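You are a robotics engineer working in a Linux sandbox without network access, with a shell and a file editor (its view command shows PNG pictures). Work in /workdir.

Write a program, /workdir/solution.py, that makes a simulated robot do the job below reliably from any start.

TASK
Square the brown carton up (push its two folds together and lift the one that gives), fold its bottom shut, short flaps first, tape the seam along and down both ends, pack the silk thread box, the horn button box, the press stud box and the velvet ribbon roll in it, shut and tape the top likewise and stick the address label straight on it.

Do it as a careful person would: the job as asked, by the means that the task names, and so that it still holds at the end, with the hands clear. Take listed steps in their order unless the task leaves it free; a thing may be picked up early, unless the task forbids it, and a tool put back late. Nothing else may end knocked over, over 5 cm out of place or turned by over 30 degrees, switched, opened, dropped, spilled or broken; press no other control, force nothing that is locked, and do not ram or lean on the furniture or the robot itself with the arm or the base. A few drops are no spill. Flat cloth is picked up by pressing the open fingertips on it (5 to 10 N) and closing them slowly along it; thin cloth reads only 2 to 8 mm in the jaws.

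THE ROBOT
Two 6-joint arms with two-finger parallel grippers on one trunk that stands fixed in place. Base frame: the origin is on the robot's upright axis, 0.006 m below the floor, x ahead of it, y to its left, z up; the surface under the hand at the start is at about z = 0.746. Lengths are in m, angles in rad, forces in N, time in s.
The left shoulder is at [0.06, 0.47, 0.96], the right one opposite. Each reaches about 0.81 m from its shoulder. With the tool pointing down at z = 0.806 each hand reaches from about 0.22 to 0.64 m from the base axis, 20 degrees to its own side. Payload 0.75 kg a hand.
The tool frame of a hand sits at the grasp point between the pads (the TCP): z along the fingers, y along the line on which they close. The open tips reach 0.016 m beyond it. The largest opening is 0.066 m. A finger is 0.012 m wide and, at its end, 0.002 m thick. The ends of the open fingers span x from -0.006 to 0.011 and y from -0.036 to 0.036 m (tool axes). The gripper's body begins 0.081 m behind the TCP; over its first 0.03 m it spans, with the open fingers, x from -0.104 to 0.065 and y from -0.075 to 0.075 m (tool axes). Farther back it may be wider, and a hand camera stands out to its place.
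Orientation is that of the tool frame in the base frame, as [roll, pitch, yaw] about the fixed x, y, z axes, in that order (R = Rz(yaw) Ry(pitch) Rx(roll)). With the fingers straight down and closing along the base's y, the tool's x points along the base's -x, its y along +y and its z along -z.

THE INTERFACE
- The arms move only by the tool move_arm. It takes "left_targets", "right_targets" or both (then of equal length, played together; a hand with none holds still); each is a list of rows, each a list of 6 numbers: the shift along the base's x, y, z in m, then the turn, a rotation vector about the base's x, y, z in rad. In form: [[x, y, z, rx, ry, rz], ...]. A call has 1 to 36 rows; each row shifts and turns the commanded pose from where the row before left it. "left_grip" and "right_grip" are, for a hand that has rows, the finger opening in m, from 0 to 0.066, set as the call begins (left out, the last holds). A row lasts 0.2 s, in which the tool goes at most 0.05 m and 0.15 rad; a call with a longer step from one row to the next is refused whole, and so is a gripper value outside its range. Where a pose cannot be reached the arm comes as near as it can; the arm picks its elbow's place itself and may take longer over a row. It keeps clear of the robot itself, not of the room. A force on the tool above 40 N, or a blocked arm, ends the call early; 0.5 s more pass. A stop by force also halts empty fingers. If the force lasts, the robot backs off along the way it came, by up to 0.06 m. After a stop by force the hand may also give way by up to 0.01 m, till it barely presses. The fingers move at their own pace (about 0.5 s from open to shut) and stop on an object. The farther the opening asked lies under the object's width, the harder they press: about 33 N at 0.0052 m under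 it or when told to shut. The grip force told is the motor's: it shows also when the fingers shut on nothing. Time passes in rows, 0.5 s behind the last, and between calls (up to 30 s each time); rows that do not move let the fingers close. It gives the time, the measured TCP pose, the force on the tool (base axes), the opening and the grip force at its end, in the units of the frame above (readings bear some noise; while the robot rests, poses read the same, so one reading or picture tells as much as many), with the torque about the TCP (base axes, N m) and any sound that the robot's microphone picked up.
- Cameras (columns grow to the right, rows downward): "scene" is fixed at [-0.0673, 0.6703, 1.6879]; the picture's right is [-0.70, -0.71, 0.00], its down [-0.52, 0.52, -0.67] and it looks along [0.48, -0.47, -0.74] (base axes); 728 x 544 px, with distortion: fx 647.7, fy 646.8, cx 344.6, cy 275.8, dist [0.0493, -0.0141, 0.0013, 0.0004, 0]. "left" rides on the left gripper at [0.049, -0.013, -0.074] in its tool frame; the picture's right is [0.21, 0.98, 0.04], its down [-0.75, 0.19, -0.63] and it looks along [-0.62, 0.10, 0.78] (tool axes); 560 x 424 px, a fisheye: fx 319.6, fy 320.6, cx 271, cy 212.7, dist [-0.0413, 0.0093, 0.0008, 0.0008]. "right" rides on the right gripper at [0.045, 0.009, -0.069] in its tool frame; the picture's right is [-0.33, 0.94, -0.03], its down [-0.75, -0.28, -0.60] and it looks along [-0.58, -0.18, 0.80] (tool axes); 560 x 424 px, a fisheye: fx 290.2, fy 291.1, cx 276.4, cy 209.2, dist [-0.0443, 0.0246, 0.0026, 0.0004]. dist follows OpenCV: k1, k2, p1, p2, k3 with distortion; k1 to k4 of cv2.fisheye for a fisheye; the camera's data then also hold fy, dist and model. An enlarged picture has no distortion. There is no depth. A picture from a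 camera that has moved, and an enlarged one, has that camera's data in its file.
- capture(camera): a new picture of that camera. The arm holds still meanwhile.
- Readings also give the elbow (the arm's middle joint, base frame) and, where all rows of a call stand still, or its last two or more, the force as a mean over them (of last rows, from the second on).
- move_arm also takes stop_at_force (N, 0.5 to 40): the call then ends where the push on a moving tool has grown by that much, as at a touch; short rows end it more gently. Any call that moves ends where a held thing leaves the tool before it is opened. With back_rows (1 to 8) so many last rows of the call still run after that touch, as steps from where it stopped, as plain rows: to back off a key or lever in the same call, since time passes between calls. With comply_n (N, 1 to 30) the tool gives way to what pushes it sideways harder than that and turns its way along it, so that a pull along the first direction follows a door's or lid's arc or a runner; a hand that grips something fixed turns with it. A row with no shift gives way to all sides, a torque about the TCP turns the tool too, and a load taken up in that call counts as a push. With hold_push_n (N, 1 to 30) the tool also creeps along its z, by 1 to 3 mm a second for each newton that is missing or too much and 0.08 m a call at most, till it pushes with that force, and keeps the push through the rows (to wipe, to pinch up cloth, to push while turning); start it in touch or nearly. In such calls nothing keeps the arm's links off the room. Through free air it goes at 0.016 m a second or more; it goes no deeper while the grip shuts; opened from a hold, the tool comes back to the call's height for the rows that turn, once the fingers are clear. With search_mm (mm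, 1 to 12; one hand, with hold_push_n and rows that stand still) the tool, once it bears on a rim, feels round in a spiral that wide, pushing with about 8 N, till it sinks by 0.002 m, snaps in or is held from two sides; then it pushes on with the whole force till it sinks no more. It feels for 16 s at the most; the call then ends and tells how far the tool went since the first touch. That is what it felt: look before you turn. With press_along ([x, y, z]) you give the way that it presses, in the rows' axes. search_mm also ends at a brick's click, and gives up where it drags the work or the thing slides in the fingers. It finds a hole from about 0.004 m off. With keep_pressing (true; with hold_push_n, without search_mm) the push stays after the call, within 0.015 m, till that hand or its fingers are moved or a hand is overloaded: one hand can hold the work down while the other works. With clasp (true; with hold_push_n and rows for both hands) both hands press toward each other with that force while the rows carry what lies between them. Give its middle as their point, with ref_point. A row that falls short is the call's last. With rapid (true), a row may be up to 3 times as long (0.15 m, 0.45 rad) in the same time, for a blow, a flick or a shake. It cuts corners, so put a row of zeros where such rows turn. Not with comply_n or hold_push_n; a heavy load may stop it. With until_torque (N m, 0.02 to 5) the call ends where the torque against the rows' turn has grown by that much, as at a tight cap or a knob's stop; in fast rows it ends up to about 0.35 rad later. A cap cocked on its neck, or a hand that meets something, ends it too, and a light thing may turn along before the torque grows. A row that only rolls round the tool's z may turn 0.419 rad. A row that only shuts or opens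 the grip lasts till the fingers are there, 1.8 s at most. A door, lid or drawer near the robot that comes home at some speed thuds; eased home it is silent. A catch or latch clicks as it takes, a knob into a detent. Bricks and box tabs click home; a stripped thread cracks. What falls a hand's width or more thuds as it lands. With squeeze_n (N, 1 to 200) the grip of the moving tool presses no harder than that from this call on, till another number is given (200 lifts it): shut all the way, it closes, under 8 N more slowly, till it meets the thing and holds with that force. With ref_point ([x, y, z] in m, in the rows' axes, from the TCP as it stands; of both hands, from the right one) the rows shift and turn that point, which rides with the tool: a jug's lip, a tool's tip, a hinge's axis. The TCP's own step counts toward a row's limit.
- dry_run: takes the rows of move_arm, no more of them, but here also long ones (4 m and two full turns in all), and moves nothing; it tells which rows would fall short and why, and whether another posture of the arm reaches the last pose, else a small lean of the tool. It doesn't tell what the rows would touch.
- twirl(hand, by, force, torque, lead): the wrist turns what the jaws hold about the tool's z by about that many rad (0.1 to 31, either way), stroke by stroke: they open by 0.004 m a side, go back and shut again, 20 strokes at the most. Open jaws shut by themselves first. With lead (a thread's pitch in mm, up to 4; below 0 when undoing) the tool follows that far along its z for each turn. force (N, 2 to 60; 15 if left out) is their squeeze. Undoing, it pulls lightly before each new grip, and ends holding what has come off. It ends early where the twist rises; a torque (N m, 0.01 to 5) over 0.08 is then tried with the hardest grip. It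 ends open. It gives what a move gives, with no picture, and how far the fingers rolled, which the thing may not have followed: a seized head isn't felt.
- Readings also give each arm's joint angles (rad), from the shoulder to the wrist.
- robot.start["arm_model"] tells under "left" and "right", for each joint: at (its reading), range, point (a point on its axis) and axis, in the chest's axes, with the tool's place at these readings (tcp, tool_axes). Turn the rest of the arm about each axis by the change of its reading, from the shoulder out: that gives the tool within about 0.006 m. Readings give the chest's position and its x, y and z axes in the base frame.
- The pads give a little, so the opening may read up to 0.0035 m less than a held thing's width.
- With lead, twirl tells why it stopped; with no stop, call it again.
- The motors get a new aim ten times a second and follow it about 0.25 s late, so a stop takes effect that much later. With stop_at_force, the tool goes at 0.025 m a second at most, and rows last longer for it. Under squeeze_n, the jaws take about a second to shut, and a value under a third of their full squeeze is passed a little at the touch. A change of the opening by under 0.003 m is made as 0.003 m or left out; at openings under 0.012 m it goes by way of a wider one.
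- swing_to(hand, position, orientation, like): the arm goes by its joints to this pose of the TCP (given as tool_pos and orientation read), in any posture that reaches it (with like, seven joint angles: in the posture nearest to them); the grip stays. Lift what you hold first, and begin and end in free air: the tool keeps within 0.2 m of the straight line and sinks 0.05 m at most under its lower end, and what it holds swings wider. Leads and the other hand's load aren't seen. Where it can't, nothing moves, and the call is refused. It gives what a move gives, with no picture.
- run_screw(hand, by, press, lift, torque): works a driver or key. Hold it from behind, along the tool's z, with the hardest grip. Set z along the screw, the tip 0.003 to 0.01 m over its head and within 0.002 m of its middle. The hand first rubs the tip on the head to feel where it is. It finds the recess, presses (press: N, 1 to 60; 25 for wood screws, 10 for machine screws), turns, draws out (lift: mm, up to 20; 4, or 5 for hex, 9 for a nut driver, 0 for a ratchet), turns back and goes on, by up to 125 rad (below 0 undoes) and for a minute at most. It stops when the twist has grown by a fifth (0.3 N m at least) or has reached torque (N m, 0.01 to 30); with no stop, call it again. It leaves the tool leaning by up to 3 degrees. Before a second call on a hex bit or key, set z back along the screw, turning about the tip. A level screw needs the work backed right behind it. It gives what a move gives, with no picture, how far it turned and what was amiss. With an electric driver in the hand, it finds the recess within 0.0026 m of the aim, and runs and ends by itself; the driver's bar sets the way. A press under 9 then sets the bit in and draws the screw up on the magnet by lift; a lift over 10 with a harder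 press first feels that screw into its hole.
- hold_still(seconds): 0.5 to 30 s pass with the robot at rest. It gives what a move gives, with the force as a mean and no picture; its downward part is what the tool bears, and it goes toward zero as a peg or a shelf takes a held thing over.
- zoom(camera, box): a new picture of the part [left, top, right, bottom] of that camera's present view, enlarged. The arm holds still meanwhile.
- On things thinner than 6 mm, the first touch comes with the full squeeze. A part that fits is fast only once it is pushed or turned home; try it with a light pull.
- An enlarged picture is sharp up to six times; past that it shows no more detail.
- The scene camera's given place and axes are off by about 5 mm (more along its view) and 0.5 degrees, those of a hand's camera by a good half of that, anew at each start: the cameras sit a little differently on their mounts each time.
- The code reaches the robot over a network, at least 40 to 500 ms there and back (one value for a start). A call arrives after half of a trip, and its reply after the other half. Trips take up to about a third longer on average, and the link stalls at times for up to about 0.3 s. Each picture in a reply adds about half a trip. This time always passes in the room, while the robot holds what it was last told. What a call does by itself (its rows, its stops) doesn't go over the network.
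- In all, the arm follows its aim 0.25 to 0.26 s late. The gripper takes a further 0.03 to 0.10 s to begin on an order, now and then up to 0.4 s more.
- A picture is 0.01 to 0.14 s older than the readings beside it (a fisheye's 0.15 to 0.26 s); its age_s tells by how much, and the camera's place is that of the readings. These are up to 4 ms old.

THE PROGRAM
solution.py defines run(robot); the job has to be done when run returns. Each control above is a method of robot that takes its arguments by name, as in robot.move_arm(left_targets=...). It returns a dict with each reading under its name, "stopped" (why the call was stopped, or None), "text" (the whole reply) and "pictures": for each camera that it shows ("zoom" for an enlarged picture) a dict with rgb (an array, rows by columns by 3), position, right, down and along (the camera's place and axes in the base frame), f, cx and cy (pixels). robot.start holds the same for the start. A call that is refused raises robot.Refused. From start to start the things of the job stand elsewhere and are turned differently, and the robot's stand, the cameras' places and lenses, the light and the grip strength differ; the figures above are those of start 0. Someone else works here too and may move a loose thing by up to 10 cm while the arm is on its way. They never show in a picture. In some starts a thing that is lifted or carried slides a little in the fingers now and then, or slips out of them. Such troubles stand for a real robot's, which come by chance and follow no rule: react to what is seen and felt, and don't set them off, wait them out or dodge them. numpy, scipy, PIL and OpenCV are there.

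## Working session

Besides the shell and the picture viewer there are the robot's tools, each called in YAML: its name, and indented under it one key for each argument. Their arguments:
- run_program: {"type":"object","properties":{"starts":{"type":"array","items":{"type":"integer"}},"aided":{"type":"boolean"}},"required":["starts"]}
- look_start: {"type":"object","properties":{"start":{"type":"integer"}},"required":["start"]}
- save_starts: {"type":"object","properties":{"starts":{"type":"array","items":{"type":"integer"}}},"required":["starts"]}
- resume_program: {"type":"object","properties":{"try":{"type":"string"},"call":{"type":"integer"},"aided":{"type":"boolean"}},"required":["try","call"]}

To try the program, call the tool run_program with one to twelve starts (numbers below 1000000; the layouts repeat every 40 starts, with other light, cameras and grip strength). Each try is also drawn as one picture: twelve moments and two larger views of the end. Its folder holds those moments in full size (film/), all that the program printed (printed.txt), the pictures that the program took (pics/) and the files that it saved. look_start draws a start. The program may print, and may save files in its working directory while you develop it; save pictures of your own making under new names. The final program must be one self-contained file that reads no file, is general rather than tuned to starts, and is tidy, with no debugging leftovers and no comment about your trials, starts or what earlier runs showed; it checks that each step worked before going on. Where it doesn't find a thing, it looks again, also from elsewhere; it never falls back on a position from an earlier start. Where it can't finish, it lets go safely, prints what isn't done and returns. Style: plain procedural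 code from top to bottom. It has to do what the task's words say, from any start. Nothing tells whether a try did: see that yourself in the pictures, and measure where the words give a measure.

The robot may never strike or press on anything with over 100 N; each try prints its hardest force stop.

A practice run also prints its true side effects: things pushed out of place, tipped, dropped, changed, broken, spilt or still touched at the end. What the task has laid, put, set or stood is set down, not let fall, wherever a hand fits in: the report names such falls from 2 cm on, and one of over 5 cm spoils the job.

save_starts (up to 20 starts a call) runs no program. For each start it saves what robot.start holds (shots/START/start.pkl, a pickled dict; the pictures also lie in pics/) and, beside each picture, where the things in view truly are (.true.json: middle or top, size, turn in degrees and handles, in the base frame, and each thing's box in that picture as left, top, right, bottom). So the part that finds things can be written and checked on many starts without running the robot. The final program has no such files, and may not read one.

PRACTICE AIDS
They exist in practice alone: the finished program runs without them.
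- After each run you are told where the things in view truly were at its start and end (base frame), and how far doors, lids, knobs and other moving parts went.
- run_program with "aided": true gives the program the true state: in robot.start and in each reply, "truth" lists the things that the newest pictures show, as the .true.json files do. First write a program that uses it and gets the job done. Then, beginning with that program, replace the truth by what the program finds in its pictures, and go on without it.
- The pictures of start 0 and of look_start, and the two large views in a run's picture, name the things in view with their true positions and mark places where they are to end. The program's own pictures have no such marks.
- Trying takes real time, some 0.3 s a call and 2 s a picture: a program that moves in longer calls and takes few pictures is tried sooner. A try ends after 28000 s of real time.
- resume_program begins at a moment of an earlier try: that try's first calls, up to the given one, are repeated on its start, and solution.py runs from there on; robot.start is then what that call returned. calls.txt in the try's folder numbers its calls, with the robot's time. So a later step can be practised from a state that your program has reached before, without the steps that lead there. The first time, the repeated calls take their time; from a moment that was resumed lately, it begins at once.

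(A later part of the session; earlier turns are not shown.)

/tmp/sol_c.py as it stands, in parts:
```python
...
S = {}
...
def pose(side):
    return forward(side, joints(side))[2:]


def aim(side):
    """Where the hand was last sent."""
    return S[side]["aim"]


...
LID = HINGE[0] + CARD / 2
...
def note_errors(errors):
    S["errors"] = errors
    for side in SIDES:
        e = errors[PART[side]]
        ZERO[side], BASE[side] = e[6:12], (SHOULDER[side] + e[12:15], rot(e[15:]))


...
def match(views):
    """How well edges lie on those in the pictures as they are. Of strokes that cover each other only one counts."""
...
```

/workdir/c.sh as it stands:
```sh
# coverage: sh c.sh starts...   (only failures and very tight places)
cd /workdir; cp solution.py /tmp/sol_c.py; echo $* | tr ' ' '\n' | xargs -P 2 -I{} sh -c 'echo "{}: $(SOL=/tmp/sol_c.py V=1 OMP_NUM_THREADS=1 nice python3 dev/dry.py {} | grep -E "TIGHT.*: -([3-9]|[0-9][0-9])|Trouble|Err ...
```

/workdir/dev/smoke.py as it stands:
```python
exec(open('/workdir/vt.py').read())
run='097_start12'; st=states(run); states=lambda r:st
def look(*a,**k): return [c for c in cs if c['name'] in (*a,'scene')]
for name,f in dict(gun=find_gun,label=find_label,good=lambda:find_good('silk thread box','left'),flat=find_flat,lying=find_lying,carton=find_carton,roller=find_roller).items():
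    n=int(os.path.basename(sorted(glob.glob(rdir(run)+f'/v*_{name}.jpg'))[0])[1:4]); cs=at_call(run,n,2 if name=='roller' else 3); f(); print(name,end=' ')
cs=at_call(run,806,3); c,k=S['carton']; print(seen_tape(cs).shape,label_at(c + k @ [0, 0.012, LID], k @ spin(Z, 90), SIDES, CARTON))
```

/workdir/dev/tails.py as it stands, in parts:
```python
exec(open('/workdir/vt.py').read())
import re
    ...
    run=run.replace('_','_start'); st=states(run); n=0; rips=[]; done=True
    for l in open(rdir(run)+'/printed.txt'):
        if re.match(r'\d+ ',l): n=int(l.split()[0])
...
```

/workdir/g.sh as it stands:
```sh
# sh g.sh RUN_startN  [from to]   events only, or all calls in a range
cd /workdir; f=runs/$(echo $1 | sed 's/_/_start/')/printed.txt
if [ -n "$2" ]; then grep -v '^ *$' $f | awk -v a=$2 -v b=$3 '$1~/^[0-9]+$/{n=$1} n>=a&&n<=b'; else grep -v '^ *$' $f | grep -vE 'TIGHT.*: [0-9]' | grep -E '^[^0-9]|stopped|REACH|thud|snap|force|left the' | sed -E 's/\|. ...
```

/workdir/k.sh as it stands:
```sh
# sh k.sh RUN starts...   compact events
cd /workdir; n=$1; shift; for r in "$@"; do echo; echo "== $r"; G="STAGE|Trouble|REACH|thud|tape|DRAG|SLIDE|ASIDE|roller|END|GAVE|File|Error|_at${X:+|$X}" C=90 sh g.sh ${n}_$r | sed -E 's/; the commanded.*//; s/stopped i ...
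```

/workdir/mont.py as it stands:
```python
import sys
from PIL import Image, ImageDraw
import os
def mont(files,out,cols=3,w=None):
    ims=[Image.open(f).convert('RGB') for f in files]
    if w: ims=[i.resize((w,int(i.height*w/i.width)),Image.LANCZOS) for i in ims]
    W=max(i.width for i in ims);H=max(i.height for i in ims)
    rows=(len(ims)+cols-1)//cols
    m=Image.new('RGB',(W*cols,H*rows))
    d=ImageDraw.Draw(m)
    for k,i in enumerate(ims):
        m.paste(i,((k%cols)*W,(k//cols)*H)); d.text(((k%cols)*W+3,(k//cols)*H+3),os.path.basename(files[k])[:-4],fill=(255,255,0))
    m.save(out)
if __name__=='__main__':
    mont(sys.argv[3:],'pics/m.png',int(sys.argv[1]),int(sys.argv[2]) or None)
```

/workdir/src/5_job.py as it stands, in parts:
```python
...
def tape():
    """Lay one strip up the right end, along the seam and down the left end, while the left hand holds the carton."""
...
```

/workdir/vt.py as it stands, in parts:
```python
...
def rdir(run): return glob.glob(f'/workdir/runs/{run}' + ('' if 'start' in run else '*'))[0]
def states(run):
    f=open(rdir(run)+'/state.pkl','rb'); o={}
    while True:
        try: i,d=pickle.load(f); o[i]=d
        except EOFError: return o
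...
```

```bash
cd /workdir && grep -n -B3 "^def work_place" src/5_job.py; python3 dev/smoke.py 2>&1 | tail -3; (SW=-4 sh c.sh $(seq 100 139) > /tmp/cov.txt 2>&1 &) ; sleep 2
```

```text
365-    move([(away[0] + Z * 0.06 + y * 0.02, away[1])], [(aim("right")[0] + Z * 0.05 - y * 0.03, right_axes)])
366-
367-
368:def work_place():
gun label good flat lying carton roller (17,) 0.01581221324861088
```

run_program:
  starts: [5,8,0,9,10,11,14,15]
  aided: true

```text
start 5: the program ran to its end; ended at 1657 s after 721 calls; force stops 0; side effects: none; picture: runs/101_start5/film.png
truly, at the start (base frame, m): brown carton middle [0.472, -0.018, 0.747], turned -78.0 degrees; silk thread box middle [0.278, 0.161, 0.761], turned 115.0 degrees; brown carton inside top [0.429, -0.028, 0.824], turned -78.0 degrees; horn button box middle [0.282, 0.283, 0.76], turned -42.0 degrees; press stud box middle [0.371, 0.286, 0.758], turned -38.0 degrees; velvet ribbon roll middle [0.381, 0.182, 0.76], turned -131.0 degrees; address label middle [0.5, 0.217, 0.82], turned -78.0 degrees; label feeder middle [0.525, 0.223, 0.783], turned -78.0 degrees; brown carton left bottom flap middle [0.383, -0.006, 0.753], turned to 0.0 degrees (shut 90.0, open 0.0); brown carton front bottom flap middle [0.386, -0.037, 0.747], turned to 0.0 degrees (shut 90.0, open 0.0); brown carton left wall middle [0.466, 0.011, 0.753], turned to 2.0 degrees (shut 90.0, open 0.0); brown carton back bottom flap middle [0.416, -0.183, 0.756], turned to 0.0 degrees (shut 90.0, open 0.0); black project board middle [0.483, -0.093, 0.739], turned -78.0 degrees; brown carton right bottom flap middle [0.426, -0.212, 0.749], turned to -0.0 degrees (shut 90.0, open 0.0); brown carton back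 wall middle [0.503, -0.165, 0.756], turned to 178.0 degrees (shut 90.0, open 0.0); brown carton left top flap middle [0.549, 0.029, 0.753], turned to 0.0 degrees (shut 90.0, open 0.0)
truly, at the end (base frame, m): brown carton middle [0.485, -0.134, 0.797], turned -62.0 degrees; press stud box middle [0.403, -0.231, 0.765], turned 121.0 degrees; address label middle [0.404, -0.151, 0.85], turned -153.0 degrees; brown carton back top flap middle [0.383, -0.188, 0.848], turned to 90.3 degrees (shut 90.0, open 0.0); brown carton right top flap middle [0.449, -0.231, 0.844], turned to 90.0 degrees (shut 90.0, open 0.0); brown carton back wall middle [0.349, -0.206, 0.797], turned to 90.5 degrees (shut 90.0, open 0.0); brown carton left top flap middle [0.386, -0.109, 0.844], turned to 90.0 degrees (shut 90.0, open 0.0); brown carton front top flap middle [0.451, -0.151, 0.848], turned to 90.3 degrees (shut 90.0, open 0.0); brown carton right wall middle [0.467, -0.264, 0.797], turned to 89.5 degrees (shut 90.0, open 0.0); brown carton left wall middle [0.368, -0.075, 0.797], turned to 89.5 degrees (shut 90.0, open 0.0)
truly, parts that move: brown carton left bottom flap turns from 90 (shut) to 0 (open) degrees: 0 at the start, 0 to 142.5 on the way, 89.7 at the end; brown carton front bottom flap turns from 90 (shut) to 0 (open) degrees: 0 at the start, 0 to 90.3 on the way, 90 at the end; brown carton left wall turns from 90 (shut) to 0 (open) degrees: 2 at the start, 2 to 135 on the way, 89.5 at the end; brown carton back bottom flap turns from 90 (shut) to 0 (open) degrees: 0 at the start, -1.7 to 90.3 on the way, 90 at the end; brown carton right bottom flap turns from 90 (shut) to 0 (open) degrees: -0 at the start, -0 to 107.1 on the way, 89.7 at the end; brown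 carton back wall turns from 90 (shut) to 0 (open) degrees: 178 at the start, 45 to 178 on the way, 90.5 at the end; brown carton left top flap turns from 90 (shut) to 0 (open) degrees: 0 at the start, -46 to 140.5 on the way, 90 at the end; brown carton front top flap turns from 90 (shut) to 0 (open) degrees: 0 at the start, -55.5 to 90.3 on the way, 90.3 at the end

start 8: the program ran to its end; ended at 1246 s after 593 calls; force stops 0; side effects: none; picture: runs/101_start8/film.png
truly, at the start (base frame, m): brown carton middle [0.48, -0.12, 0.761], turned -76.0 degrees; silk thread box middle [0.327, 0.023, 0.775], turned 99.0 degrees; brown carton inside top [0.437, -0.131, 0.838], turned -76.0 degrees; horn button box middle [0.332, 0.153, 0.774], turned 88.0 degrees; press stud box middle [0.424, 0.152, 0.772], turned 61.0 degrees; velvet ribbon roll middle [0.431, 0.022, 0.772], turned 29.0 degrees; address label middle [0.527, 0.11, 0.834], turned -83.0 degrees; brown carton front bottom flap middle [0.394, -0.142, 0.761], turned to 0.0 degrees (shut 90.0, open 0.0); brown carton left bottom flap middle [0.391, -0.111, 0.768], turned to 0.0 degrees (shut 90.0, open 0.0); brown carton back bottom flap middle [0.43, -0.287, 0.77], turned to 0.0 degrees (shut 90.0, open 0.0); black project board middle [0.485, -0.198, 0.753], turned -83.0 degrees; brown carton left wall middle [0.473, -0.091, 0.768], turned to 2.0 degrees (shut 90.0, open 0.0); brown carton right bottom flap middle [0.441, -0.315, 0.764], turned to -0.0 degrees (shut 90.0, open 0.0); brown carton back wall middle [0.516, -0.266, 0.77], turned to 178.0 degrees (shut 90.0, open 0.0); brown carton right wall middle [0.523, -0.295, 0.764], turned to 2.0 degrees (shut 90.0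, open 0.0); label feeder middle [0.553, 0.113, 0.797], turned -83.0 degrees
truly, at the end (base frame, m): brown carton middle [0.405, -0.122, 0.915], turned -94.0 degrees; silk thread box middle [0.325, 0.037, 0.775], turned 95.0 degrees; horn button box middle [0.332, 0.153, 0.774], turned 88.0 degrees; press stud box middle [0.424, 0.152, 0.772], turned 61.0 degrees; velvet ribbon roll middle [0.285, 0.272, 0.76], turned 29.0 degrees; address label middle [0.527, 0.11, 0.834], turned -83.0 degrees; brown carton front top flap middle [0.316, -0.115, 0.915], turned to -0.8 degrees (shut 90.0, open 0.0); brown carton right top flap middle [0.312, -0.222, 0.838], turned to 1.3 degrees (shut 90.0, open 0.0); brown carton left top flap middle [0.328, -0.011, 0.838], turned to 0.4 degrees (shut 90.0, open 0.0); brown carton right wall middle [0.396, -0.23, 0.838], turned to 88.8 degrees (shut 90.0, open 0.0); brown carton front bottom flap middle [0.455, -0.126, 0.877], turned to 90.2 degrees (shut 90.0, open 0.0); brown carton right bottom flap middle [0.446, -0.195, 0.837], turned to 89.9 degrees (shut 90.0, open 0.0); brown carton back top flap middle [0.316, -0.118, 0.762], turned to 0.8 degrees (shut 90.0, open 0.0); brown carton left wall middle [0.413, -0.017, 0.838], turned to 88.8 degrees (shut 90.0, open 0.0); brown carton back bottom flap middle [0.455, -0.129, 0.799], turned to 90.2 degrees (shut 90.0, open 0.0); brown carton back wall middle [0.405, -0.125, 0.761], turned to 91.2 degrees (shut 90.0, open 0.0)
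truly, parts that move: brown carton front bottom flap turns from 90 (shut) to 0 (open) degrees: 0 at the start, -0.4 to 90.3 on the way, 90.2 at the end; brown carton left bottom flap turns from 90 (shut) to 0 (open) degrees: 0 at the start, 0 to 139.2 on the way, 89.9 at the end; brown carton back bottom flap turns from 90 (shut) to 0 (open) degrees: 0 at the start, -1.7 to 90.3 on the way, 90.2 at the end; brown carton left wall turns from 90 (shut) to 0 (open) degrees: 2 at the start, 2 to 135 on the way, 88.8 at the end; brown carton right bottom flap turns from 90 (shut) to 0 (open) degrees: -0 at the start, -0 to 104.3 on the way, 89.9 at the end; brown carton back wall turns from 90 (shut) to 0 (open) degrees: 178 at the start, 45 to 178 on the way, 91.2 at the end; brown carton right wall turns from 90 (shut) to 0 (open) degrees: 2 at the start, 2 to 135 on the way, 88.8 at the end; brown carton left top flap turns from 90 (shut) to 0 (open) degrees: 0 at the start, 0 to 0.4 on the way, 0.4 at the end

start 0: the program ran to its end; ended at 1417 s after 583 calls; force stops 0; side effects: none; picture: runs/101_start0/film.png
truly, at the start (base frame, m): brown carton middle [0.551, -0.187, 0.76], turned -87.0 degrees; silk thread box middle [0.355, -0.164, 0.775], turned 58.0 degrees; brown carton inside top [0.507, -0.189, 0.836], turned -87.0 degrees; horn button box middle [0.329, 0.082, 0.774], turned -88.0 degrees; press stud box middle [0.527, 0.143, 0.772], turned -30.0 degrees; velvet ribbon roll middle [0.408, -0.018, 0.772], turned 62.0 degrees; address label middle [0.551, 0.016, 0.833], turned -90.0 degrees; brown carton back bottom flap middle [0.472, -0.342, 0.769], turned to 0.0 degrees (shut 90.0, open 0.0); black project board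 middle [0.469, -0.283, 0.752], turned -90.0 degrees; brown carton front bottom flap middle [0.462, -0.192, 0.76], turned to 0.0 degrees (shut 90.0, open 0.0); brown carton back wall middle [0.56, -0.336, 0.769], turned to 178.0 degrees (shut 90.0, open 0.0); brown carton left bottom flap middle [0.464, -0.162, 0.766], turned to 0.0 degrees (shut 90.0, open 0.0); brown carton left wall middle [0.549, -0.156, 0.766], turned to 2.0 degrees (shut 90.0, open 0.0); brown carton back top flap middle [0.649, -0.331, 0.769], turned to 0.0 degrees (shut 90.0, open 0.0); red tape gun middle [0.476, -0.604, 0.787], turned 10.0 degrees; brown carton front top flap middle [0.64, -0.181, 0.76], turned to 0.0 degrees (shut 90.0, open 0.0)
truly, at the end (base frame, m): brown carton middle [0.345, -0.223, 0.884], turned -53.0 degrees; silk thread box middle [0.408, 0.071, 0.775], turned 91.0 degrees; brown carton inside top [0.407, -0.178, 0.929], turned -53.0 degrees; horn button box middle [0.329, 0.082, 0.774], turned -88.0 degrees; press stud box middle [0.527, 0.143, 0.772], turned -30.0 degrees; velvet ribbon roll middle [0.329, 0.209, 0.76], turned -178.0 degrees; address label middle [0.551, 0.016, 0.833], turned -90.0 degrees; brown carton left bottom flap middle [0.366, -0.124, 0.933], turned to 87.8 degrees (shut 90.0, open 0.0); brown carton left wall middle [0.344, -0.093, 0.884], turned to 89.0 degrees (shut 90.0, open 0.0); brown carton back bottom flap middle [0.446, -0.152, 0.958], turned to 52.4 degrees (shut 90.0, open 0.0); brown carton front bottom flap middle [0.37, -0.205, 0.958], turned to 53.2 degrees (shut 90.0, open 0.0); red tape gun middle [0.481, -0.602, 0.787], turned 10.0 degrees; brown carton back wall middle [0.47, -0.134, 0.884], turned to 91.0 degrees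 (shut 90.0, open 0.0); brown carton left top flap middle [0.344, -0.093, 0.8], turned to 0.0 degrees (shut 90.0, open 0.0); brown carton right bottom flap middle [0.449, -0.233, 0.933], turned to 87.8 degrees (shut 90.0, open 0.0); brown carton back top flap middle [0.47, -0.133, 0.796], turned to -0.4 degrees (shut 90.0, open 0.0)
truly, parts that move: brown carton back bottom flap turns from 90 (shut) to 0 (open) degrees: 0 at the start, -2.4 to 90.3 on the way, 52.4 at the end; brown carton front bottom flap turns from 90 (shut) to 0 (open) degrees: 0 at the start, -0.4 to 90.3 on the way, 53.2 at the end; brown carton back wall turns from 90 (shut) to 0 (open) degrees: 178 at the start, 45 to 178 on the way, 91 at the end; brown carton left bottom flap turns from 90 (shut) to 0 (open) degrees: 0 at the start, 0 to 138.9 on the way, 87.8 at the end; brown carton left wall turns from 90 (shut) to 0 (open) degrees: 2 at the start, 2 to 135 on the way, 89 at the end; brown carton back top flap turns from 90 (shut) to 0 (open) degrees: 0 at the start, -1.5 to 2 on the way, -0.4 at the end; brown carton front top flap turns from 90 (shut) to 0 (open) degrees: 0 at the start, -1.4 to 5.9 on the way, 1.3 at the end; brown carton left top flap turns from 90 (shut) to 0 (open) degrees: 0 at the start, 0 to 0 on the way, 0 at the end

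start 9: the program ran to its end; ended at 1928 s after 940 calls; force stops 1, the hardest at 49 N; side effects: none; picture: runs/101_start9/film.png
truly, at the start (base frame, m): brown carton middle [0.449, -0.078, 0.745], turned -93.0 degrees; silk thread box middle [0.343, 0.147, 0.76], turned -145.0 degrees; brown carton inside top [0.405, -0.076, 0.821], turned -93.0 degrees; horn button box middle [0.376, 0.245, 0.759], turned 87.0 degrees; press stud box middle [0.566, 0.259, 0.757], turned 161.0 degrees; velvet ribbon roll middle [0.427, 0.128, 0.757], turned 50.0 degrees; address label middle [0.535, 0.143, 0.818], turned -93.0 degrees; label feeder middle [0.561, 0.142, 0.78], turned -93.0 degrees; brown carton front bottom flap middle [0.361, -0.074, 0.745], turned to 0.0 degrees (shut 90.0, open 0.0); brown carton left bottom flap middle [0.366, -0.044, 0.751], turned to 0.0 degrees (shut 90.0, open 0.0); brown carton back bottom flap middle [0.353, -0.223, 0.754], turned to 0.0 degrees (shut 90.0, open 0.0); brown carton left wall middle [0.451, -0.048, 0.751], turned to 2.0 degrees (shut 90.0, open 0.0); brown carton right bottom flap middle [0.356, -0.254, 0.747], turned to -0.0 degrees (shut 90.0, open 0.0); black project board middle [0.441, -0.153, 0.737], turned -93.0 degrees; brown carton back wall middle [0.442, -0.228, 0.754], turned to 178.0 degrees (shut 90.0, open 0.0); brown carton right wall middle [0.44, -0.258, 0.747], turned to 2.0 degrees (shut 90.0, open 0.0)
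truly, at the end (base frame, m): brown carton middle [0.467, -0.122, 0.795], turned -53.0 degrees; address label middle [0.394, -0.151, 0.848], turned -142.0 degrees; brown carton back top flap middle [0.375, -0.191, 0.846], turned to 90.3 degrees (shut 90.0, open 0.0); brown carton back wall middle [0.345, -0.214, 0.795], turned to 89.8 degrees (shut 90.0, open 0.0); brown carton right top flap middle [0.448, -0.222, 0.842], turned to 90.0 degrees (shut 90.0, open 0.0); brown carton left top flap middle [0.364, -0.114, 0.842], turned to 90.0 degrees (shut 90.0, open 0.0); brown carton front top flap middle [0.437, -0.145, 0.846], turned to 90.3 degrees (shut 90.0, open 0.0); brown carton right wall middle [0.471, -0.253, 0.795], turned to 90.2 degrees (shut 90.0, open 0.0); brown carton left wall middle [0.341, -0.083, 0.795], turned to 90.2 degrees (shut 90.0, open 0.0); red tape gun middle [0.432, -0.473, 0.772], turned 9.0 degrees; black project board middle [0.441, -0.152, 0.737], turned -93.0 degrees
truly, parts that move: brown carton front bottom flap turns from 90 (shut) to 0 (open) degrees: 0 at the start, 0 to 90.3 on the way, 90 at the end; brown carton left bottom flap turns from 90 (shut) to 0 (open) degrees: 0 at the start, 0 to 140.9 on the way, 89.7 at the end; brown carton back bottom flap turns from 90 (shut) to 0 (open) degrees: 0 at the start, -6.7 to 90.3 on the way, 90 at the end; brown carton left wall turns from 90 (shut) to 0 (open) degrees: 2 at the start, 2 to 135 on the way, 90.2 at the end; brown carton right bottom flap turns from 90 (shut) to 0 (open) degrees: -0 at the start, -0.4 to 107.1 on the way, 89.7 at the end; brown carton back wall turns from 90 (shut) to 0 (open) degrees: 178 at the start, 45 to 178 on the way, 89.8 at the end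; brown carton right wall turns from 90 (shut) to 0 (open) degrees: 2 at the start, 2 to 135 on the way, 90.2 at the end; brown carton left top flap turns from 90 (shut) to 0 (open) degrees: 0 at the start, -46.5 to 138.8 on the way, 90 at the end

start 10: the program ran to its end; ended at 1642 s after 708 calls; force stops 0; side effects: none; picture: runs/101_start10/film.png
truly, at the start (base frame, m): brown carton middle [0.47, -0.119, 0.745], turned -91.0 degrees; silk thread box middle [0.316, 0.05, 0.76], turned 107.0 degrees; brown carton inside top [0.425, -0.119, 0.822], turned -91.0 degrees; horn button box middle [0.354, 0.191, 0.759], turned 12.0 degrees; press stud box middle [0.531, 0.224, 0.757], turned -130.0 degrees; velvet ribbon roll middle [0.43, 0.082, 0.757], turned 91.0 degrees; address label middle [0.548, 0.105, 0.818], turned -91.0 degrees; brown carton left bottom flap middle [0.385, -0.088, 0.751], turned to 0.0 degrees (shut 90.0, open 0.0); brown carton front bottom flap middle [0.381, -0.118, 0.745], turned to 0.0 degrees (shut 90.0, open 0.0); brown carton back bottom flap middle [0.379, -0.268, 0.754], turned to 0.0 degrees (shut 90.0, open 0.0); brown carton left wall middle [0.47, -0.089, 0.751], turned to 2.0 degrees (shut 90.0, open 0.0); black project board middle [0.464, -0.194, 0.737], turned -91.0 degrees; brown carton right bottom flap middle [0.382, -0.298, 0.747], turned to -0.0 degrees (shut 90.0, open 0.0); brown carton back wall middle [0.468, -0.269, 0.754], turned to 178.0 degrees (shut 90.0, open 0.0); brown carton right wall middle [0.467, -0.299, 0.747], turned to 2.0 degrees (shut 90.0, open 0.0); brown carton left top flap middle [0.555, -0.09, 0.751], turned to 0.0 degrees (shut 90.0, open 0.0)
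truly, at the end (base frame, m): brown carton middle [0.456, -0.125, 0.795], turned -54.0 degrees; address label middle [0.384, -0.154, 0.848], turned -145.0 degrees; brown carton back top flap middle [0.362, -0.192, 0.846], turned to 90.3 degrees (shut 90.0, open 0.0); brown carton back wall middle [0.331, -0.215, 0.795], turned to 89.8 degrees (shut 90.0, open 0.0); brown carton right top flap middle [0.434, -0.225, 0.842], turned to 90.0 degrees (shut 90.0, open 0.0); brown carton left top flap middle [0.354, -0.114, 0.842], turned to 90.0 degrees (shut 90.0, open 0.0); brown carton front top flap middle [0.426, -0.148, 0.846], turned to 90.3 degrees (shut 90.0, open 0.0); brown carton right wall middle [0.456, -0.257, 0.795], turned to 90.2 degrees (shut 90.0, open 0.0); brown carton left wall middle [0.331, -0.083, 0.795], turned to 90.2 degrees (shut 90.0, open 0.0); brown carton back bottom flap middle [0.362, -0.192, 0.745], turned to 90.0 degrees (shut 90.0, open 0.0); black project board middle [0.464, -0.194, 0.737], turned -91.0 degrees
truly, parts that move: brown carton left bottom flap turns from 90 (shut) to 0 (open) degrees: 0 at the start, 0 to 141.6 on the way, 89.7 at the end; brown carton front bottom flap turns from 90 (shut) to 0 (open) degrees: 0 at the start, 0 to 90.3 on the way, 90 at the end; brown carton back bottom flap turns from 90 (shut) to 0 (open) degrees: 0 at the start, -1.7 to 90.3 on the way, 90 at the end; brown carton left wall turns from 90 (shut) to 0 (open) degrees: 2 at the start, 2 to 135 on the way, 90.2 at the end; brown carton right bottom flap turns from 90 (shut) to 0 (open) degrees: -0 at the start, -0 to 106.8 on the way, 89.7 at the end; brown carton back wall turns from 90 (shut) to 0 (open) degrees: 178 at the start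, 45 to 178 on the way, 89.8 at the end; brown carton right wall turns from 90 (shut) to 0 (open) degrees: 2 at the start, 2 to 135 on the way, 90.2 at the end; brown carton left top flap turns from 90 (shut) to 0 (open) degrees: 0 at the start, -46 to 138 on the way, 90 at the end

start 11: the program ran to its end; ended at 1383 s after 707 calls; force stops 0; side effects: none; picture: runs/101_start11/film.png
truly, at the start (base frame, m): brown carton middle [0.49, -0.23, 0.754], turned -93.0 degrees; silk thread box middle [0.4, -0.07, 0.768], turned 95.0 degrees; brown carton inside top [0.445, -0.228, 0.831], turned -93.0 degrees; horn button box middle [0.366, 0.032, 0.767], turned -133.0 degrees; press stud box middle [0.514, 0.115, 0.765], turned -155.0 degrees; velvet ribbon roll middle [0.438, 0.015, 0.766], turned 25.0 degrees; address label middle [0.575, -0.009, 0.827], turned -93.0 degrees; brown carton back bottom flap middle [0.395, -0.376, 0.763], turned to 0.0 degrees (shut 90.0, open 0.0); brown carton front bottom flap middle [0.401, -0.226, 0.754], turned to 0.0 degrees (shut 90.0, open 0.0); brown carton left bottom flap middle [0.406, -0.196, 0.76], turned to 0.0 degrees (shut 90.0, open 0.0); brown carton back wall middle [0.483, -0.38, 0.763], turned to 178.0 degrees (shut 90.0, open 0.0); black project board middle [0.482, -0.305, 0.746], turned -93.0 degrees; brown carton left wall middle [0.491, -0.2, 0.76], turned to 2.0 degrees (shut 90.0, open 0.0); brown carton back top flap middle [0.572, -0.384, 0.763], turned to 0.0 degrees (shut 90.0, open 0.0); brown carton left top flap middle [0.576, -0.204, 0.76], turned to 0.0 degrees (shut 90.0, open 0.0); brown carton front top flap middle [0.579, -0.234, 0.754], turned to 0.0 degrees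 (shut 90.0, open 0.0)
truly, at the end (base frame, m): brown carton middle [0.345, -0.233, 0.879], turned -52.0 degrees; silk thread box middle [0.358, 0.194, 0.756], turned 180.0 degrees; brown carton inside top [0.405, -0.185, 0.923], turned -52.0 degrees; horn button box middle [0.366, 0.033, 0.767], turned -133.0 degrees; press stud box middle [0.514, 0.115, 0.765], turned -155.0 degrees; velvet ribbon roll middle [0.475, 0.031, 0.766], turned -64.0 degrees; address label middle [0.575, -0.009, 0.827], turned -93.0 degrees; brown carton left bottom flap middle [0.363, -0.133, 0.927], turned to 88.0 degrees (shut 90.0, open 0.0); brown carton left wall middle [0.34, -0.102, 0.879], turned to 88.8 degrees (shut 90.0, open 0.0); brown carton front bottom flap middle [0.369, -0.214, 0.952], turned to 53.2 degrees (shut 90.0, open 0.0); brown carton back bottom flap middle [0.443, -0.158, 0.952], turned to 52.5 degrees (shut 90.0, open 0.0); brown carton right bottom flap middle [0.449, -0.24, 0.927], turned to 88.0 degrees (shut 90.0, open 0.0); brown carton back wall middle [0.467, -0.14, 0.879], turned to 91.2 degrees (shut 90.0, open 0.0); brown carton left top flap middle [0.34, -0.102, 0.794], turned to 0.0 degrees (shut 90.0, open 0.0); brown carton right wall middle [0.472, -0.27, 0.879], turned to 88.8 degrees (shut 90.0, open 0.0); brown carton back top flap middle [0.467, -0.139, 0.79], turned to -0.5 degrees (shut 90.0, open 0.0)
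truly, parts that move: brown carton back bottom flap turns from 90 (shut) to 0 (open) degrees: 0 at the start, -1.8 to 90.3 on the way, 52.5 at the end; brown carton front bottom flap turns from 90 (shut) to 0 (open) degrees: 0 at the start, -1.5 to 90.3 on the way, 53.2 at the end; brown carton left bottom flap turns from 90 (shut) to 0 (open) degrees: 0 at the start, 0 to 141.6 on the way, 88 at the end; brown carton back wall turns from 90 (shut) to 0 (open) degrees: 178 at the start, 45 to 178 on the way, 91.2 at the end; brown carton left wall turns from 90 (shut) to 0 (open) degrees: 2 at the start, 2 to 135 on the way, 88.8 at the end; brown carton back top flap turns from 90 (shut) to 0 (open) degrees: 0 at the start, -2.2 to 3.4 on the way, -0.5 at the end; brown carton left top flap turns from 90 (shut) to 0 (open) degrees: 0 at the start, 0 to 0 on the way, 0 at the end; brown carton front top flap turns from 90 (shut) to 0 (open) degrees: 0 at the start, -2.2 to 4 on the way, 2.4 at the end

start 14: the program ran to its end; ended at 1397 s after 549 calls; force stops 0; side effects: swap carton front bottom is still touched; picture: runs/101_start14/film.png
truly, at the start (base frame, m): silk thread box middle [0.341, -0.077, 0.765], turned 92.0 degrees; brown carton inside top [0.447, -0.253, 0.827], turned -95.0 degrees; horn button box middle [0.379, 0.084, 0.764], turned 149.0 degrees; press stud box middle [0.493, 0.05, 0.762], turned 102.0 degrees; velvet ribbon roll middle [0.467, -0.043, 0.763], turned 80.0 degrees; address label middle [0.587, -0.04, 0.823], turned -95.0 degrees; brown carton back bottom flap middle [0.389, -0.398, 0.759], turned to 0.0 degrees (shut 90.0, open 0.0); brown carton back wall middle [0.477, -0.406, 0.759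], turned to 178.0 degrees (shut 90.0, open 0.0); black project board middle [0.479, -0.331, 0.742], turned -95.0 degrees; brown carton front bottom flap middle [0.403, -0.248, 0.75], turned to 0.0 degrees (shut 90.0, open 0.0); brown carton back top flap middle [0.566, -0.414, 0.759], turned to 0.0 degrees (shut 90.0, open 0.0); brown carton left bottom flap middle [0.409, -0.219, 0.756], turned to 0.0 degrees (shut 90.0, open 0.0); brown carton left wall middle [0.494, -0.227, 0.756], turned to 2.0 degrees (shut 90.0, open 0.0); brown carton front top flap middle [0.58, -0.265, 0.75], turned to 0.0 degrees (shut 90.0, open 0.0); red tape gun middle [0.458, -0.651, 0.777], turned 5.0 degrees; brown carton left top flap middle [0.579, -0.235, 0.756], turned to 0.0 degrees (shut 90.0, open 0.0)
truly, at the end (base frame, m): brown carton middle [0.325, -0.193, 0.875], turned -62.0 degrees; silk thread box middle [0.383, 0.173, 0.753], turned 0.0 degrees; brown carton inside top [0.393, -0.157, 0.919], turned -62.0 degrees; horn button box middle [0.379, 0.084, 0.764], turned 149.0 degrees; press stud box middle [0.493, 0.051, 0.762], turned 102.0 degrees; velvet ribbon roll middle [0.48, 0.164, 0.751], turned 141.0 degrees; address label middle [0.587, -0.039, 0.823], turned -95.0 degrees; brown carton left bottom flap middle [0.361, -0.098, 0.922], turned to 88.3 degrees (shut 90.0, open 0.0); brown carton left wall middle [0.344, -0.064, 0.875], turned to 88.9 degrees (shut 90.0, open 0.0); brown carton back bottom flap middle [0.436, -0.138, 0.948], turned to 52.4 degrees (shut 90.0, open 0.0); brown carton front bottom flap middle [0.354, -0.178, 0.944], turned to 60.1 degrees (shut 90.0, open 0.0); red tape gun middle [0.462, -0.638, 0.777], turned 1.0 degrees; brown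 carton back wall middle [0.462, -0.124, 0.875], turned to 91.1 degrees (shut 90.0, open 0.0); brown carton left top flap middle [0.344, -0.064, 0.79], turned to 0.0 degrees (shut 90.0, open 0.0); brown carton right bottom flap middle [0.426, -0.219, 0.923], turned to 87.9 degrees (shut 90.0, open 0.0); brown carton back top flap middle [0.462, -0.124, 0.786], turned to 0.2 degrees (shut 90.0, open 0.0)
truly, parts that move: brown carton back bottom flap turns from 90 (shut) to 0 (open) degrees: 0 at the start, -2 to 90.3 on the way, 52.4 at the end; brown carton back wall turns from 90 (shut) to 0 (open) degrees: 178 at the start, 45 to 178 on the way, 91.1 at the end; brown carton front bottom flap turns from 90 (shut) to 0 (open) degrees: 0 at the start, -0.1 to 90.3 on the way, 60.1 at the end; brown carton back top flap turns from 90 (shut) to 0 (open) degrees: 0 at the start, -1.7 to 1.5 on the way, 0.2 at the end; brown carton left bottom flap turns from 90 (shut) to 0 (open) degrees: 0 at the start, 0 to 139.4 on the way, 88.3 at the end; brown carton left wall turns from 90 (shut) to 0 (open) degrees: 2 at the start, 2 to 135 on the way, 88.9 at the end; brown carton front top flap turns from 90 (shut) to 0 (open) degrees: 0 at the start, -1 to 6 on the way, 1.5 at the end; brown carton left top flap turns from 90 (shut) to 0 (open) degrees: 0 at the start, 0 to 0 on the way, 0 at the end

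start 15: the program ran to its end; ended at 1992 s after 827 calls; force stops 0; side effects: none; picture: runs/101_start15/film.png
truly, at the start (base frame, m): brown carton middle [0.504, -0.1, 0.75], turned -103.0 degrees; silk thread box middle [0.41, 0.13, 0.764], turned 129.0 degrees; brown carton inside top [0.46, -0.09, 0.827], turned -103.0 degrees; horn button box middle [0.44, 0.237, 0.763], turned 15.0 degrees; press stud box middle [0.559, 0.202, 0.761], turned 167.0 degrees; velvet ribbon roll middle [0.494, 0.081, 0.763], turned 168.0 degrees; address label middle [0.626, 0.104, 0.824], turned -103.0 degrees; brown carton back bottom flap middle [0.384, -0.227, 0.76], turned to 0.0 degrees (shut 90.0, open 0.0); brown carton front bottom flap middle [0.417, -0.081, 0.75], turned to 0.0 degrees (shut 90.0, open 0.0); brown carton left bottom flap middle [0.427, -0.052, 0.757], turned to 0.0 degrees (shut 90.0, open 0.0); brown carton back wall middle [0.471, -0.246, 0.76], turned to 178.0 degrees (shut 90.0, open 0.0); black project board middle [0.482, -0.172, 0.743], turned -103.0 degrees; brown carton left wall middle [0.51, -0.07, 0.757], turned to 2.0 degrees (shut 90.0, open 0.0); label feeder middle [0.651, 0.098, 0.786], turned -103.0 degrees; brown carton back top flap middle [0.558, -0.265, 0.76], turned to 0.0 degrees (shut 90.0, open 0.0); brown carton left top flap middle [0.593, -0.089, 0.757], turned to 0.0 degrees (shut 90.0, open 0.0)
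truly, at the end (base frame, m): brown carton middle [0.461, -0.111, 0.801], turned -56.0 degrees; address label middle [0.383, -0.136, 0.854], turned -147.0 degrees; brown carton back top flap middle [0.366, -0.176, 0.852], turned to 90.3 degrees (shut 90.0, open 0.0); brown carton back wall middle [0.334, -0.197, 0.801], turned to 90.5 degrees (shut 90.0, open 0.0); brown carton right top flap middle [0.436, -0.211, 0.848], turned to 90.0 degrees (shut 90.0, open 0.0); brown carton left top flap middle [0.36, -0.097, 0.848], turned to 90.0 degrees (shut 90.0, open 0.0); brown carton front top flap middle [0.43, -0.132, 0.852], turned to 90.3 degrees (shut 90.0, open 0.0); brown carton right wall middle [0.457, -0.243, 0.801], turned to 89.5 degrees (shut 90.0, open 0.0); brown carton left wall middle [0.339, -0.065, 0.801], turned to 89.5 degrees (shut 90.0, open 0.0); red tape gun middle [0.423, -0.488, 0.778], turned 2.0 degrees; brown carton front bottom flap middle [0.43, -0.132, 0.75], turned to 90.0 degrees (shut 90.0, open 0.0)
truly, parts that move: brown carton back bottom flap turns from 90 (shut) to 0 (open) degrees: 0 at the start, -1.7 to 90.3 on the way, 90 at the end; brown carton front bottom flap turns from 90 (shut) to 0 (open) degrees: 0 at the start, 0 to 90.3 on the way, 90 at the end; brown carton left bottom flap turns from 90 (shut) to 0 (open) degrees: 0 at the start, 0 to 140.8 on the way, 89.7 at the end; brown carton back wall turns from 90 (shut) to 0 (open) degrees: 178 at the start, 45 to 178 on the way, 90.5 at the end; brown carton left wall turns from 90 (shut) to 0 (open) degrees: 2 at the start, 2 to 135 on the way, 89.5 at the end; brown carton back top flap turns from 90 (shut) to 0 (open) degrees: 0 at the start, -57.5 to 90.3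 on the way, 90.3 at the end; brown carton left top flap turns from 90 (shut) to 0 (open) degrees: 0 at the start, -46.7 to 140.1 on the way, 90 at the end; brown carton front top flap turns from 90 (shut) to 0 (open) degrees: 0 at the start, -54.4 to 90.3 on the way, 90.3 at the end
```

```bash
cd /workdir && cat > kk.sh <<'EOF'
# sh kk.sh RUN starts...   very compact events
cd /workdir; sh k.sh "$@" | sed -E 's/SURVEY 0;THINGS [0-9]+;//; s/roller q0\.[0-9]+\/[0-9]+ \[[-0-9,]+\] \[[-0-9,]+\] slip \[-?[0-9]+,(-?[0-9]+),-?[0-9]+\]/s\1/g; s/tape( [-0-9]+)( [-0-9]+)( [-0-9]+)( [-0-9]+)( [-0-9]+)( [-0-9]+)[-0-9 ]*/T\2\3\5\6/g; s/(label -?[0-9]+\.[0-9])[0-9]*/\1/; s/x [RL]\[[^;]*;/;/g' | cut -c1-${C:-700}
EOF
sh kk.sh 101 5 8 0 9 10 11 14 15; echo; grep -E "^[0-9]+: .*\] [a-z]" /tmp/cov.txt | cut -c1-200
```

```text
== 5
SQUARE 118;SLIDE [-19,0,0] 0;STAND 156;BRACE 170;SEAL1 206;s1;s-3;T 28 26 41 40;ASIDE 321;TURN 325;OPEN 347;SILK 391;HORN 432;PRESS 473;VELVET 515;SEAL2 558;s1;s-2;T 24 23 39 41;TIDY 672;PEEL 676;_at q0.05/54 label None;LABEL 697;_at q0.70/159 label -0.8;END 721;END 721 1655;
== 8
SQUARE 115;ASIDE velve;STAND 160;BRACE 175;SEAL1 209;s-5;! the tape doesn't take;s-17;s-6;! the tape doesn't take;s-16;s-5;s-17;T 35 34 49 44;ASIDE 479;TURN 483;! row 25 (right hand): the held thing left the tool;3x ! the carton can't be found;GAVE UP turn;END 593 1246;
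== 0
SQUARE 120;ASIDE silk;ASIDE velve;SLIDE [-117,9,0] -4;STAND 204;BRACE 220;SEAL1 256;s0;! the tape doesn't take;s-1;s-8;! the tape doesn't take;s-12;s-2;! the tape doesn't take;s-3;s-1;! the tape doesn't take;s-4;GAVE UP seal1;END 583 1417;
== 9
SQUARE 123;STAND 151;BRACE 166;SEAL1 202;s-5;! the tape doesn't take;s-16;s-5;s-17;T - - 36 37;T 21 21 38 37;ASIDE 407;TURN 411;OPEN 436;SILK 477;! the silk thread box can't be found;HORN 584;! row 6 (right hand): the held thing left the tool;PRESS 649;VELVET 694;SEAL2 738;! row 7 (right hand): the force on the tool passed its limit at 49 N (th;s-5;s-16;T - - 39 42;T 27 25 39 42;TIDY 890;PEEL 895;_at q0.12/71 label None;LABEL 916;_at q0.68/145 label 0.9;END 940;END 940 1928;
== 10
SQUARE 123;STAND 153;BRACE 167;SEAL1 201;s-1;s-15;T 23 24 33 34;ASIDE 318;TURN 322;OPEN 344;SILK 379;HORN 410;PRESS 455;VELVET 502;SEAL2 545;s-2;s-14;T 26 27 32 34;TIDY 659;PEEL 663;_at q0.16/105 label None;LABEL 684;_at q0.67/162 label -0.1;END 708;END 708 1641;
== 11
SQUARE 121;ASIDE silk;ASIDE velve;SLIDE [-79,33,0] -8;STAND 191;BRACE 205;SEAL1 242;s-7;! the tape doesn't take;! row 22 (right hand): the held thing left the tool;DRAG gun [-58,-164,0] -55;! the tape gun can't be found;DRAG gun [-58,-164,0] -55;! the tape gun can't be found;DRAG gun [-58,-164,0] -55;! the tape gun can't be found;DRAG gun [-58,-164,0] -55;! the tape gun can't be found;! the tape gun can't be taken;DRAG gun [-58,-164,0] -55;! the tape gun can't be found;DRAG gun [-58,-164,0] -55;! the tape gun can't be found;DRAG gun [-58,-164,0] -55;! the tape gun can't be found;DRAG gun [-58,-164,0] -55;! the tape gun can't be found;! the tape gun can't be taken;DRAG gun [-58,-164,0] -55;! 
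== 14
SQUARE 117;ASIDE silk;ASIDE velve;SLIDE [-124,46,0] 0;STAND 183;BRACE 199;SEAL1 233;s0;! the tape doesn't take;s-1;s-4;! the tape doesn't take;s-9;s-1;! the tape doesn't take;s-3;s-2;! the tape doesn't take;s-5;! row 1 (right hand): the held thing left the tool;GAVE UP seal1;END 549 1397;
== 15
SQUARE 118;ASIDE velve;STAND 161;BRACE 175;SEAL1 210;s-5;! the tape doesn't take;s-14;s-5;s-15;T - - 44 39;T 30 29 46 41;ASIDE 409;TURN 414;OPEN 437;SILK 476;HORN 518;PRESS 562;VELVET 605;SEAL2 650;s-7;s-14;T - - 46 47;T 30 29 48 49;TIDY 777;PEEL 782;_at q0.10/108 label None;LABEL 803;_at q0.63/151 label 0.0;END 827;END 827 1991;

103: [424,-307,752] -6; [silk] move the right hand: -11; 
106: [424,-240,745] 14; [horn] take the horn button box; 
108: [485,-256,743] 11; [silk] move the right hand: -4; 
111: [413,-255,749] -10; [seal1] DRAG gun [0,-15,0] 8; [silk] move the right hand; 
112: [486,-195,736] -12; [velvet] move the right hand: -4; 
117: [434,-147,743] 11; [horn] take the horn button box; 
120: [422,-227,748] 11; [horn] take the horn button box; 
126: [494,-370,755] -15; [seal1] hold the carton down; 
131: [476,-190,739] 4; [silk] move the right hand: -15; 
139: [466,-304,737] -2; [silk] move the right hand: -12; 
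```

```bash
cd /workdir && cat > dev/wall.py <<'EOF'
exec(open('/workdir/vt.py').read())
import re
for run in sys.argv[1:]:
    run=run.replace('_','_start'); st=states(run); o=[]; on=False
    for l in open(rdir(run)+'/printed.txt'):
        if 'roller q' in l: on=True; o=[]
        if on and re.match(r'\d+ R',l):
            n=int(l.split()[0]); S.update(st[n]); note_errors(S['errors']); c,k=S['carton']
            r,a=[((p+m@S['roller'][0]-c)@k-Z*LID)*1000 for p,m in (pose('right'),aim('right'))]
            if r[1]<-90 and r[2]<0 and abs(r[0])<30: o.append(f'{a[1]:.0f}:{r[1]:.0f},{r[2]:.0f}')
            if 'rip' in l: print(run[:3],run[9:],n,'RIP',*o[-3:]); on=False
        if on and "doesn't take" in l: print(run[:3],run[9:],n,'NO ',*o[-10::2]); on=False
EOF
python3 dev/wall.py 101_5 101_8 101_0 101_9 101_10 101_11 101_14 101_15; python3 dev/tails.py 101_5 101_8 101_9 101_10 101_15 | sed 's/np.float64//g'
```

```text
101 5 279 RIP -104:-117,-47 -100:-115,-46 -96:-112,-48
101 5 633 RIP -108:-119,-48 -104:-118,-49 -100:-116,-49
101 8 293 NO  -134:-135,-49 -108:-120,-49 -100:-114,-47 -92:-109,-47 -84:-102,-46
101 8 367 NO  -134:-134,-51 -108:-118,-51 -100:-113,-51 -92:-109,-50 -84:-101,-50
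101 8 434 RIP -104:-116,-47 -100:-113,-46 -96:-111,-47
101 0 338 NO  -134:-133,-49 -108:-119,-49 -100:-116,-49 -92:-110,-48 -84:-105,-48
101 0 416 NO  -134:-133,-48 -108:-117,-47 -100:-113,-46 -92:-109,-47 -84:-103,-47
101 0 492 NO  -134:-135,-51 -108:-117,-49 -100:-114,-49 -92:-109,-47 -84:-105,-49
101 0 568 NO  -134:-135,-48 -108:-120,-49 -100:-115,-49 -92:-110,-47 -84:-105,-47
101 9 280 RIP -108:-119,-48 -104:-117,-49 -100:-114,-48
101 9 361 RIP -100:-115,-46 -96:-114,-45 -92:-111,-46
101 9 841 RIP -108:-121,-48 -104:-118,-47 -100:-117,-46
101 10 276 RIP -104:-117,-49 -100:-115,-49 -96:-113,-48
101 10 619 RIP -104:-116,-51 -100:-114,-51 -96:-112,-51
101 11 327 NO  -134:-132,-51 -108:-116,-50 -100:-112,-50 -92:-107,-51 -84:-103,-51
101 14 312 NO  -134:-134,-51 -108:-118,-48 -100:-113,-49 -92:-111,-47 -84:-104,-48
101 14 387 NO  -134:-134,-50 -108:-117,-49 -100:-113,-49 -92:-108,-48 -84:-104,-47
101 14 460 NO  -134:-136,-49 -108:-118,-50 -100:-113,-49 -92:-108,-49 -84:-103,-47
101 14 534 NO  -134:-134,-49 -108:-118,-49 -100:-114,-50 -92:-108,-50 -84:-103,-49
101 15 289 NO  -134:-135,-50 -108:-119,-48 -100:-112,-48 -92:-105,-47 -84:-100,-47
101 15 357 RIP -100:-113,-47 -96:-110,-47 -92:-107,-47
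101 15 727 RIP -100:-112,-49 -96:-110,-49 -92:-105,-48
101_start5 r[-2,-112,-48] r[-1,121,-15] r[-1,112,-56] [(61.0), (57.0)]
101_start5 r[-1,-116,-49] r[0,121,-15] rsr[-2,111,-54] [(73.0), (73.0)]
101_start8 s[-10,-440,-64] s[-19,-441,-66] r[-1,-111,-47] [(61.0), (57.0)]
101_start9 r[-2,-114,-48] r[-3,-111,-46] r[-1,121,-13] r[0,111,-52] [(57.0), (57.0)]
101_start9 r[-2,-117,-46] r[0,116,-11] rsr[-1,110,-54] [(73.0), (73.0)]
101_start10 r[-3,-113,-48] r[-1,118,-14] r[-1,109,-56] [(61.0), (59.0)]
101_start10 r[-4,-112,-51] r[-2,120,-15] [(73.0), (73.0)]
101_start15 [(57.0), (57.0)]
101_start15 r[-3,109,-9] r[1,114,-41] [(73.0), (73.0)]
```

```bash
cd /workdir && C=190 sh g.sh 101_11 326 360 | cut -c1-170| head -30; ls runs/101_start11/ | grep -E "v3[3-9]"; C=190 sh g.sh 101_14 534 549 | cut -c1-170
```

```text
326 R[509 -278 1047] e[6 -7 -6] 3d F[13 -2 -3] g21.9 | W91 c[355,-228,883] y-51 FT=4 
327 R[506 -275 1050] e[6 -7 -3] 3d F[14 -3 -1] g22.1 
Trouble: the tape doesn't take
328 R[504 -272 1051] e[7 -8 -3] 3d F[14 -1 -1] g22.3 | W91 c[354,-227,884] y-51 FT=4 
330 R[467 -295 1115] e[4 -5 -9] 2d F[4 -2 -10] g22.4 | W91 c[351,-225,886] y-51 t89 FT=4 
Trouble: stopped in row 22 (right hand): the held thing left the tool; the commanded pose is now the measured one
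331 R[528 -528 1028] e[0 0 0] F[0 0 -1] stopped in row 22 (right hand): the held thing left the tool; the commanded pose is now the measured one | W91 c[359,-233,879] y-5
333 R[528 -528 1028] e[0 0 0] F[1 0 0] | W91 c[359,-233,879] y-51 BB=86 FB=88 
335 L[350 -92 962] e[-2 2 -8] F[5 -10 -1] g65.5 | W91 c[360,-232,879] y-51 BB=53 FB=52 LB=88 RB=88 
336 L[350 -92 962] e[-2 2 -8] F[4 -10 -1] g65.5 
337 R[528 -529 1028] e[0 0 0] F[0 1 2] 
338 R[240 -311 1090] e[1 -1 0] F[5 3 4] g65.8 
339 L[351 -92 960] e[0 0 -2] F[0 -1 3] g65.5 
340 L[241 118 1206] e[0 0 -1] F[-1 1 -6] g65.5 
 carton q0.51/651 [1,-3] 3 at [27,-10] 3 sh 1 fl 53 91(88) 51 90 
345 L[225 -123 1256] e[-1 0 -2] F[2 0 3] g35.5 
346 L[278 -102 1315] e[-2 -3 -5] F[0 3 2] g35.5 
347 L[346 -62 967] e[1 0 -2] F[1 -1 1] g35.5 
348 L[393 -96 954] e[0 0 -2] F[-5 9 1] g35.5 
349 L[394 -97 956] e[1 0 -1] F[-4 9 3] g2.4 | c[360,-232,879] y-51 BB=54 FB=52 LB=88 RB=88 
350 L[402 -88 967] e[-1 1 -1] F[4 -10 -2] g2.4 | c[358,-231,879] y-51 BB=35 FB=52 LB=87 RB=87 
351 R[357 -194 1027] e[1 -2 -1] F[-7 -4 -2] | c[357,-231,879] y-51 BB=35 FB=52 LB=87 RB=87 
352 R[377 -176 934] e[5 3 15] 2d F[2 -2 18] | c[360,-228,879] y-51 BB=35 
353 L[405 -86 968] e[-1 0 0] F[2 -6 -2] g2.4 
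354 L[404 -87 968] e[-1 0 0] F[4 -6 -3] g20.4 | c[360,-228,879] y-51 BB=42 
355 L[361 -50 984] e[0 0 -1] F[4 -8 -2] g20.4 
357 L[246 65 1525] e[1 -2 -2] F[4 -7 6] g66.0 
358 L[209 17 1462] e[2 -2 -5] F[-1 2 -1] g66.0 
360 L[397 -100 1005] e[1 1 -2] F[-6 10 -2] g66.0 
v344_carton.jpg
v369_carton.jpg
v389_gun.jpg
534 R[480 -256 1051] e[4 -8 -3] 4d F[10 -4 -2] g22.6 
Trouble: the tape doesn't take
535 R[478 -253 1050] e[4 -8 -4] 4d F[12 -3 -1] g22.9 
537 R[454 -257 1134] e[0 1 -8] F[1 0 -9] g21.7 heard: rip | W89 c[331,-196,876] y-59 t89 
539 R[426 -666 868] e[-4 3 -4] F[1 0 -1] g21.7 | W89 c[331,-197,875] y-59 t89 
 roller q0.84/129 [0,0,0] [-1,0,0] slip [1,-5,0] 
543 R[427 -665 795] e[-3 3 -1] F[0 -2 3] g22.9 
Trouble: stopped in row 1 (right hand): the held thing left the tool; the commanded pose is now the measured one
544 R[428 -667 796] e[0 0 0] F[-2 0 4] stopped in row 1 (right hand): the held thing left the tool; the commanded pose is now the measured one | W89 c[334,-198,875] y-59 
546 R[391 -670 872] e[-2 2 -3] F[4 -3 -3] | W89 c[334,-199,875] y-59 BB=88 
548 L[361 -68 960] e[-1 0 -6] F[5 -9 -2] g66.0 | W89 c[325,-193,875] y-62 BB=52 FB=60 LB=88 
GAVE UP seal1
549 L[361 -68 960] e[-1 0 -6] F[5 -9 -3] g66.0 
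END 549 1397
```

```bash
cd /workdir; ls runs/101_start11/film | tail -3; ls runs/101_start8/film | tail -2; python3 mont.py 2 700 runs/101_start11/film/$(ls runs/101_start11/film | tail -1) runs/101_start8/film/$(ls runs/101_start8/film | tail -1); C=190 sh g.sh 101_8 483 512 | cut -c1-170
```

```text
09_1014s.png
10_1194s.png
11_1383s.png
10_1087s.png
11_1246s.png
484 R[238 -313 1096] e[0 -4 -3] F[1 0 -3] g65.9 
485 L[239 121 1214] e[-1 2 -3] F[4 -9 10] g65.9 
 carton q0.43/1023 [1,-1] 1 at [15,14] 5 sh -1 fl 90 90 90 90 
491 R[431 -311 813] e[-3 -1 1] F[2 0 3] g35.9 
492 L[339 -171 967] e[-3 1 0] F[-4 15 -2] 
493 L[344 -173 968] e[2 -1 1] F[1 -4 3] 
494 L[346 -173 942] e[4 -1 5] F[3 -9 10] | W89 c[353,-209,886] y-49 
495 L[345 -171 942] e[5 -4 25] 3d F[3 -8 16] 
496 R[430 -308 780] e[-1 -2 -2] F[2 0 2] g35.9 
497 R[431 -306 783] e[0 0 1] F[-8 -2 3] g35.9 
498 R[400 -271 781] e[4 -4 -1] F[11 -2 -5] g35.9 | W89 c[339,-195,886] y-51 RT=11 
499 R[399 -270 782] e[3 -4 0] F[7 -3 0] g2.3 | W89 c[341,-191,886] y-50 RT=6 
500 R[402 -270 783] e[1 2 1] F[-6 3 -4] g2.3 | W89 c[342,-192,886] y-49 RT=6 
501 L[330 -155 982] e[1 1 -1] F[6 -16 1] | W89 c[344,-194,886] y-49 RT=6 
502 L[241 120 1215] e[2 1 -1] F[2 -6 3] g65.9 
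Trouble: stopped in row 25 (right hand): the held thing left the tool; the commanded pose is now the measured one
503 R[300 -153 1000] e[0 0 0] F[1 1 0] stopped in row 25 (right hand): the held thing left the tool; the commanded pose is now the measured one | W89 c[405,-122,915] y-94
505 R[321 -207 1041] e[-1 0 -2] F[0 0 -6] 
507 L[242 120 1215] e[0 0 0] F[-2 0 -2] g65.9 
508 R[321 -207 1041] e[-1 0 -1] F[-1 0 3] 
509 R[238 -309 1099] e[0 0 0] F[3 1 0] g65.9 
510 L[241 120 1214] e[0 0 -1] F[0 0 1] g65.9 
511 L[241 119 1215] e[1 0 -1] F[5 -9 9] g65.9 
```

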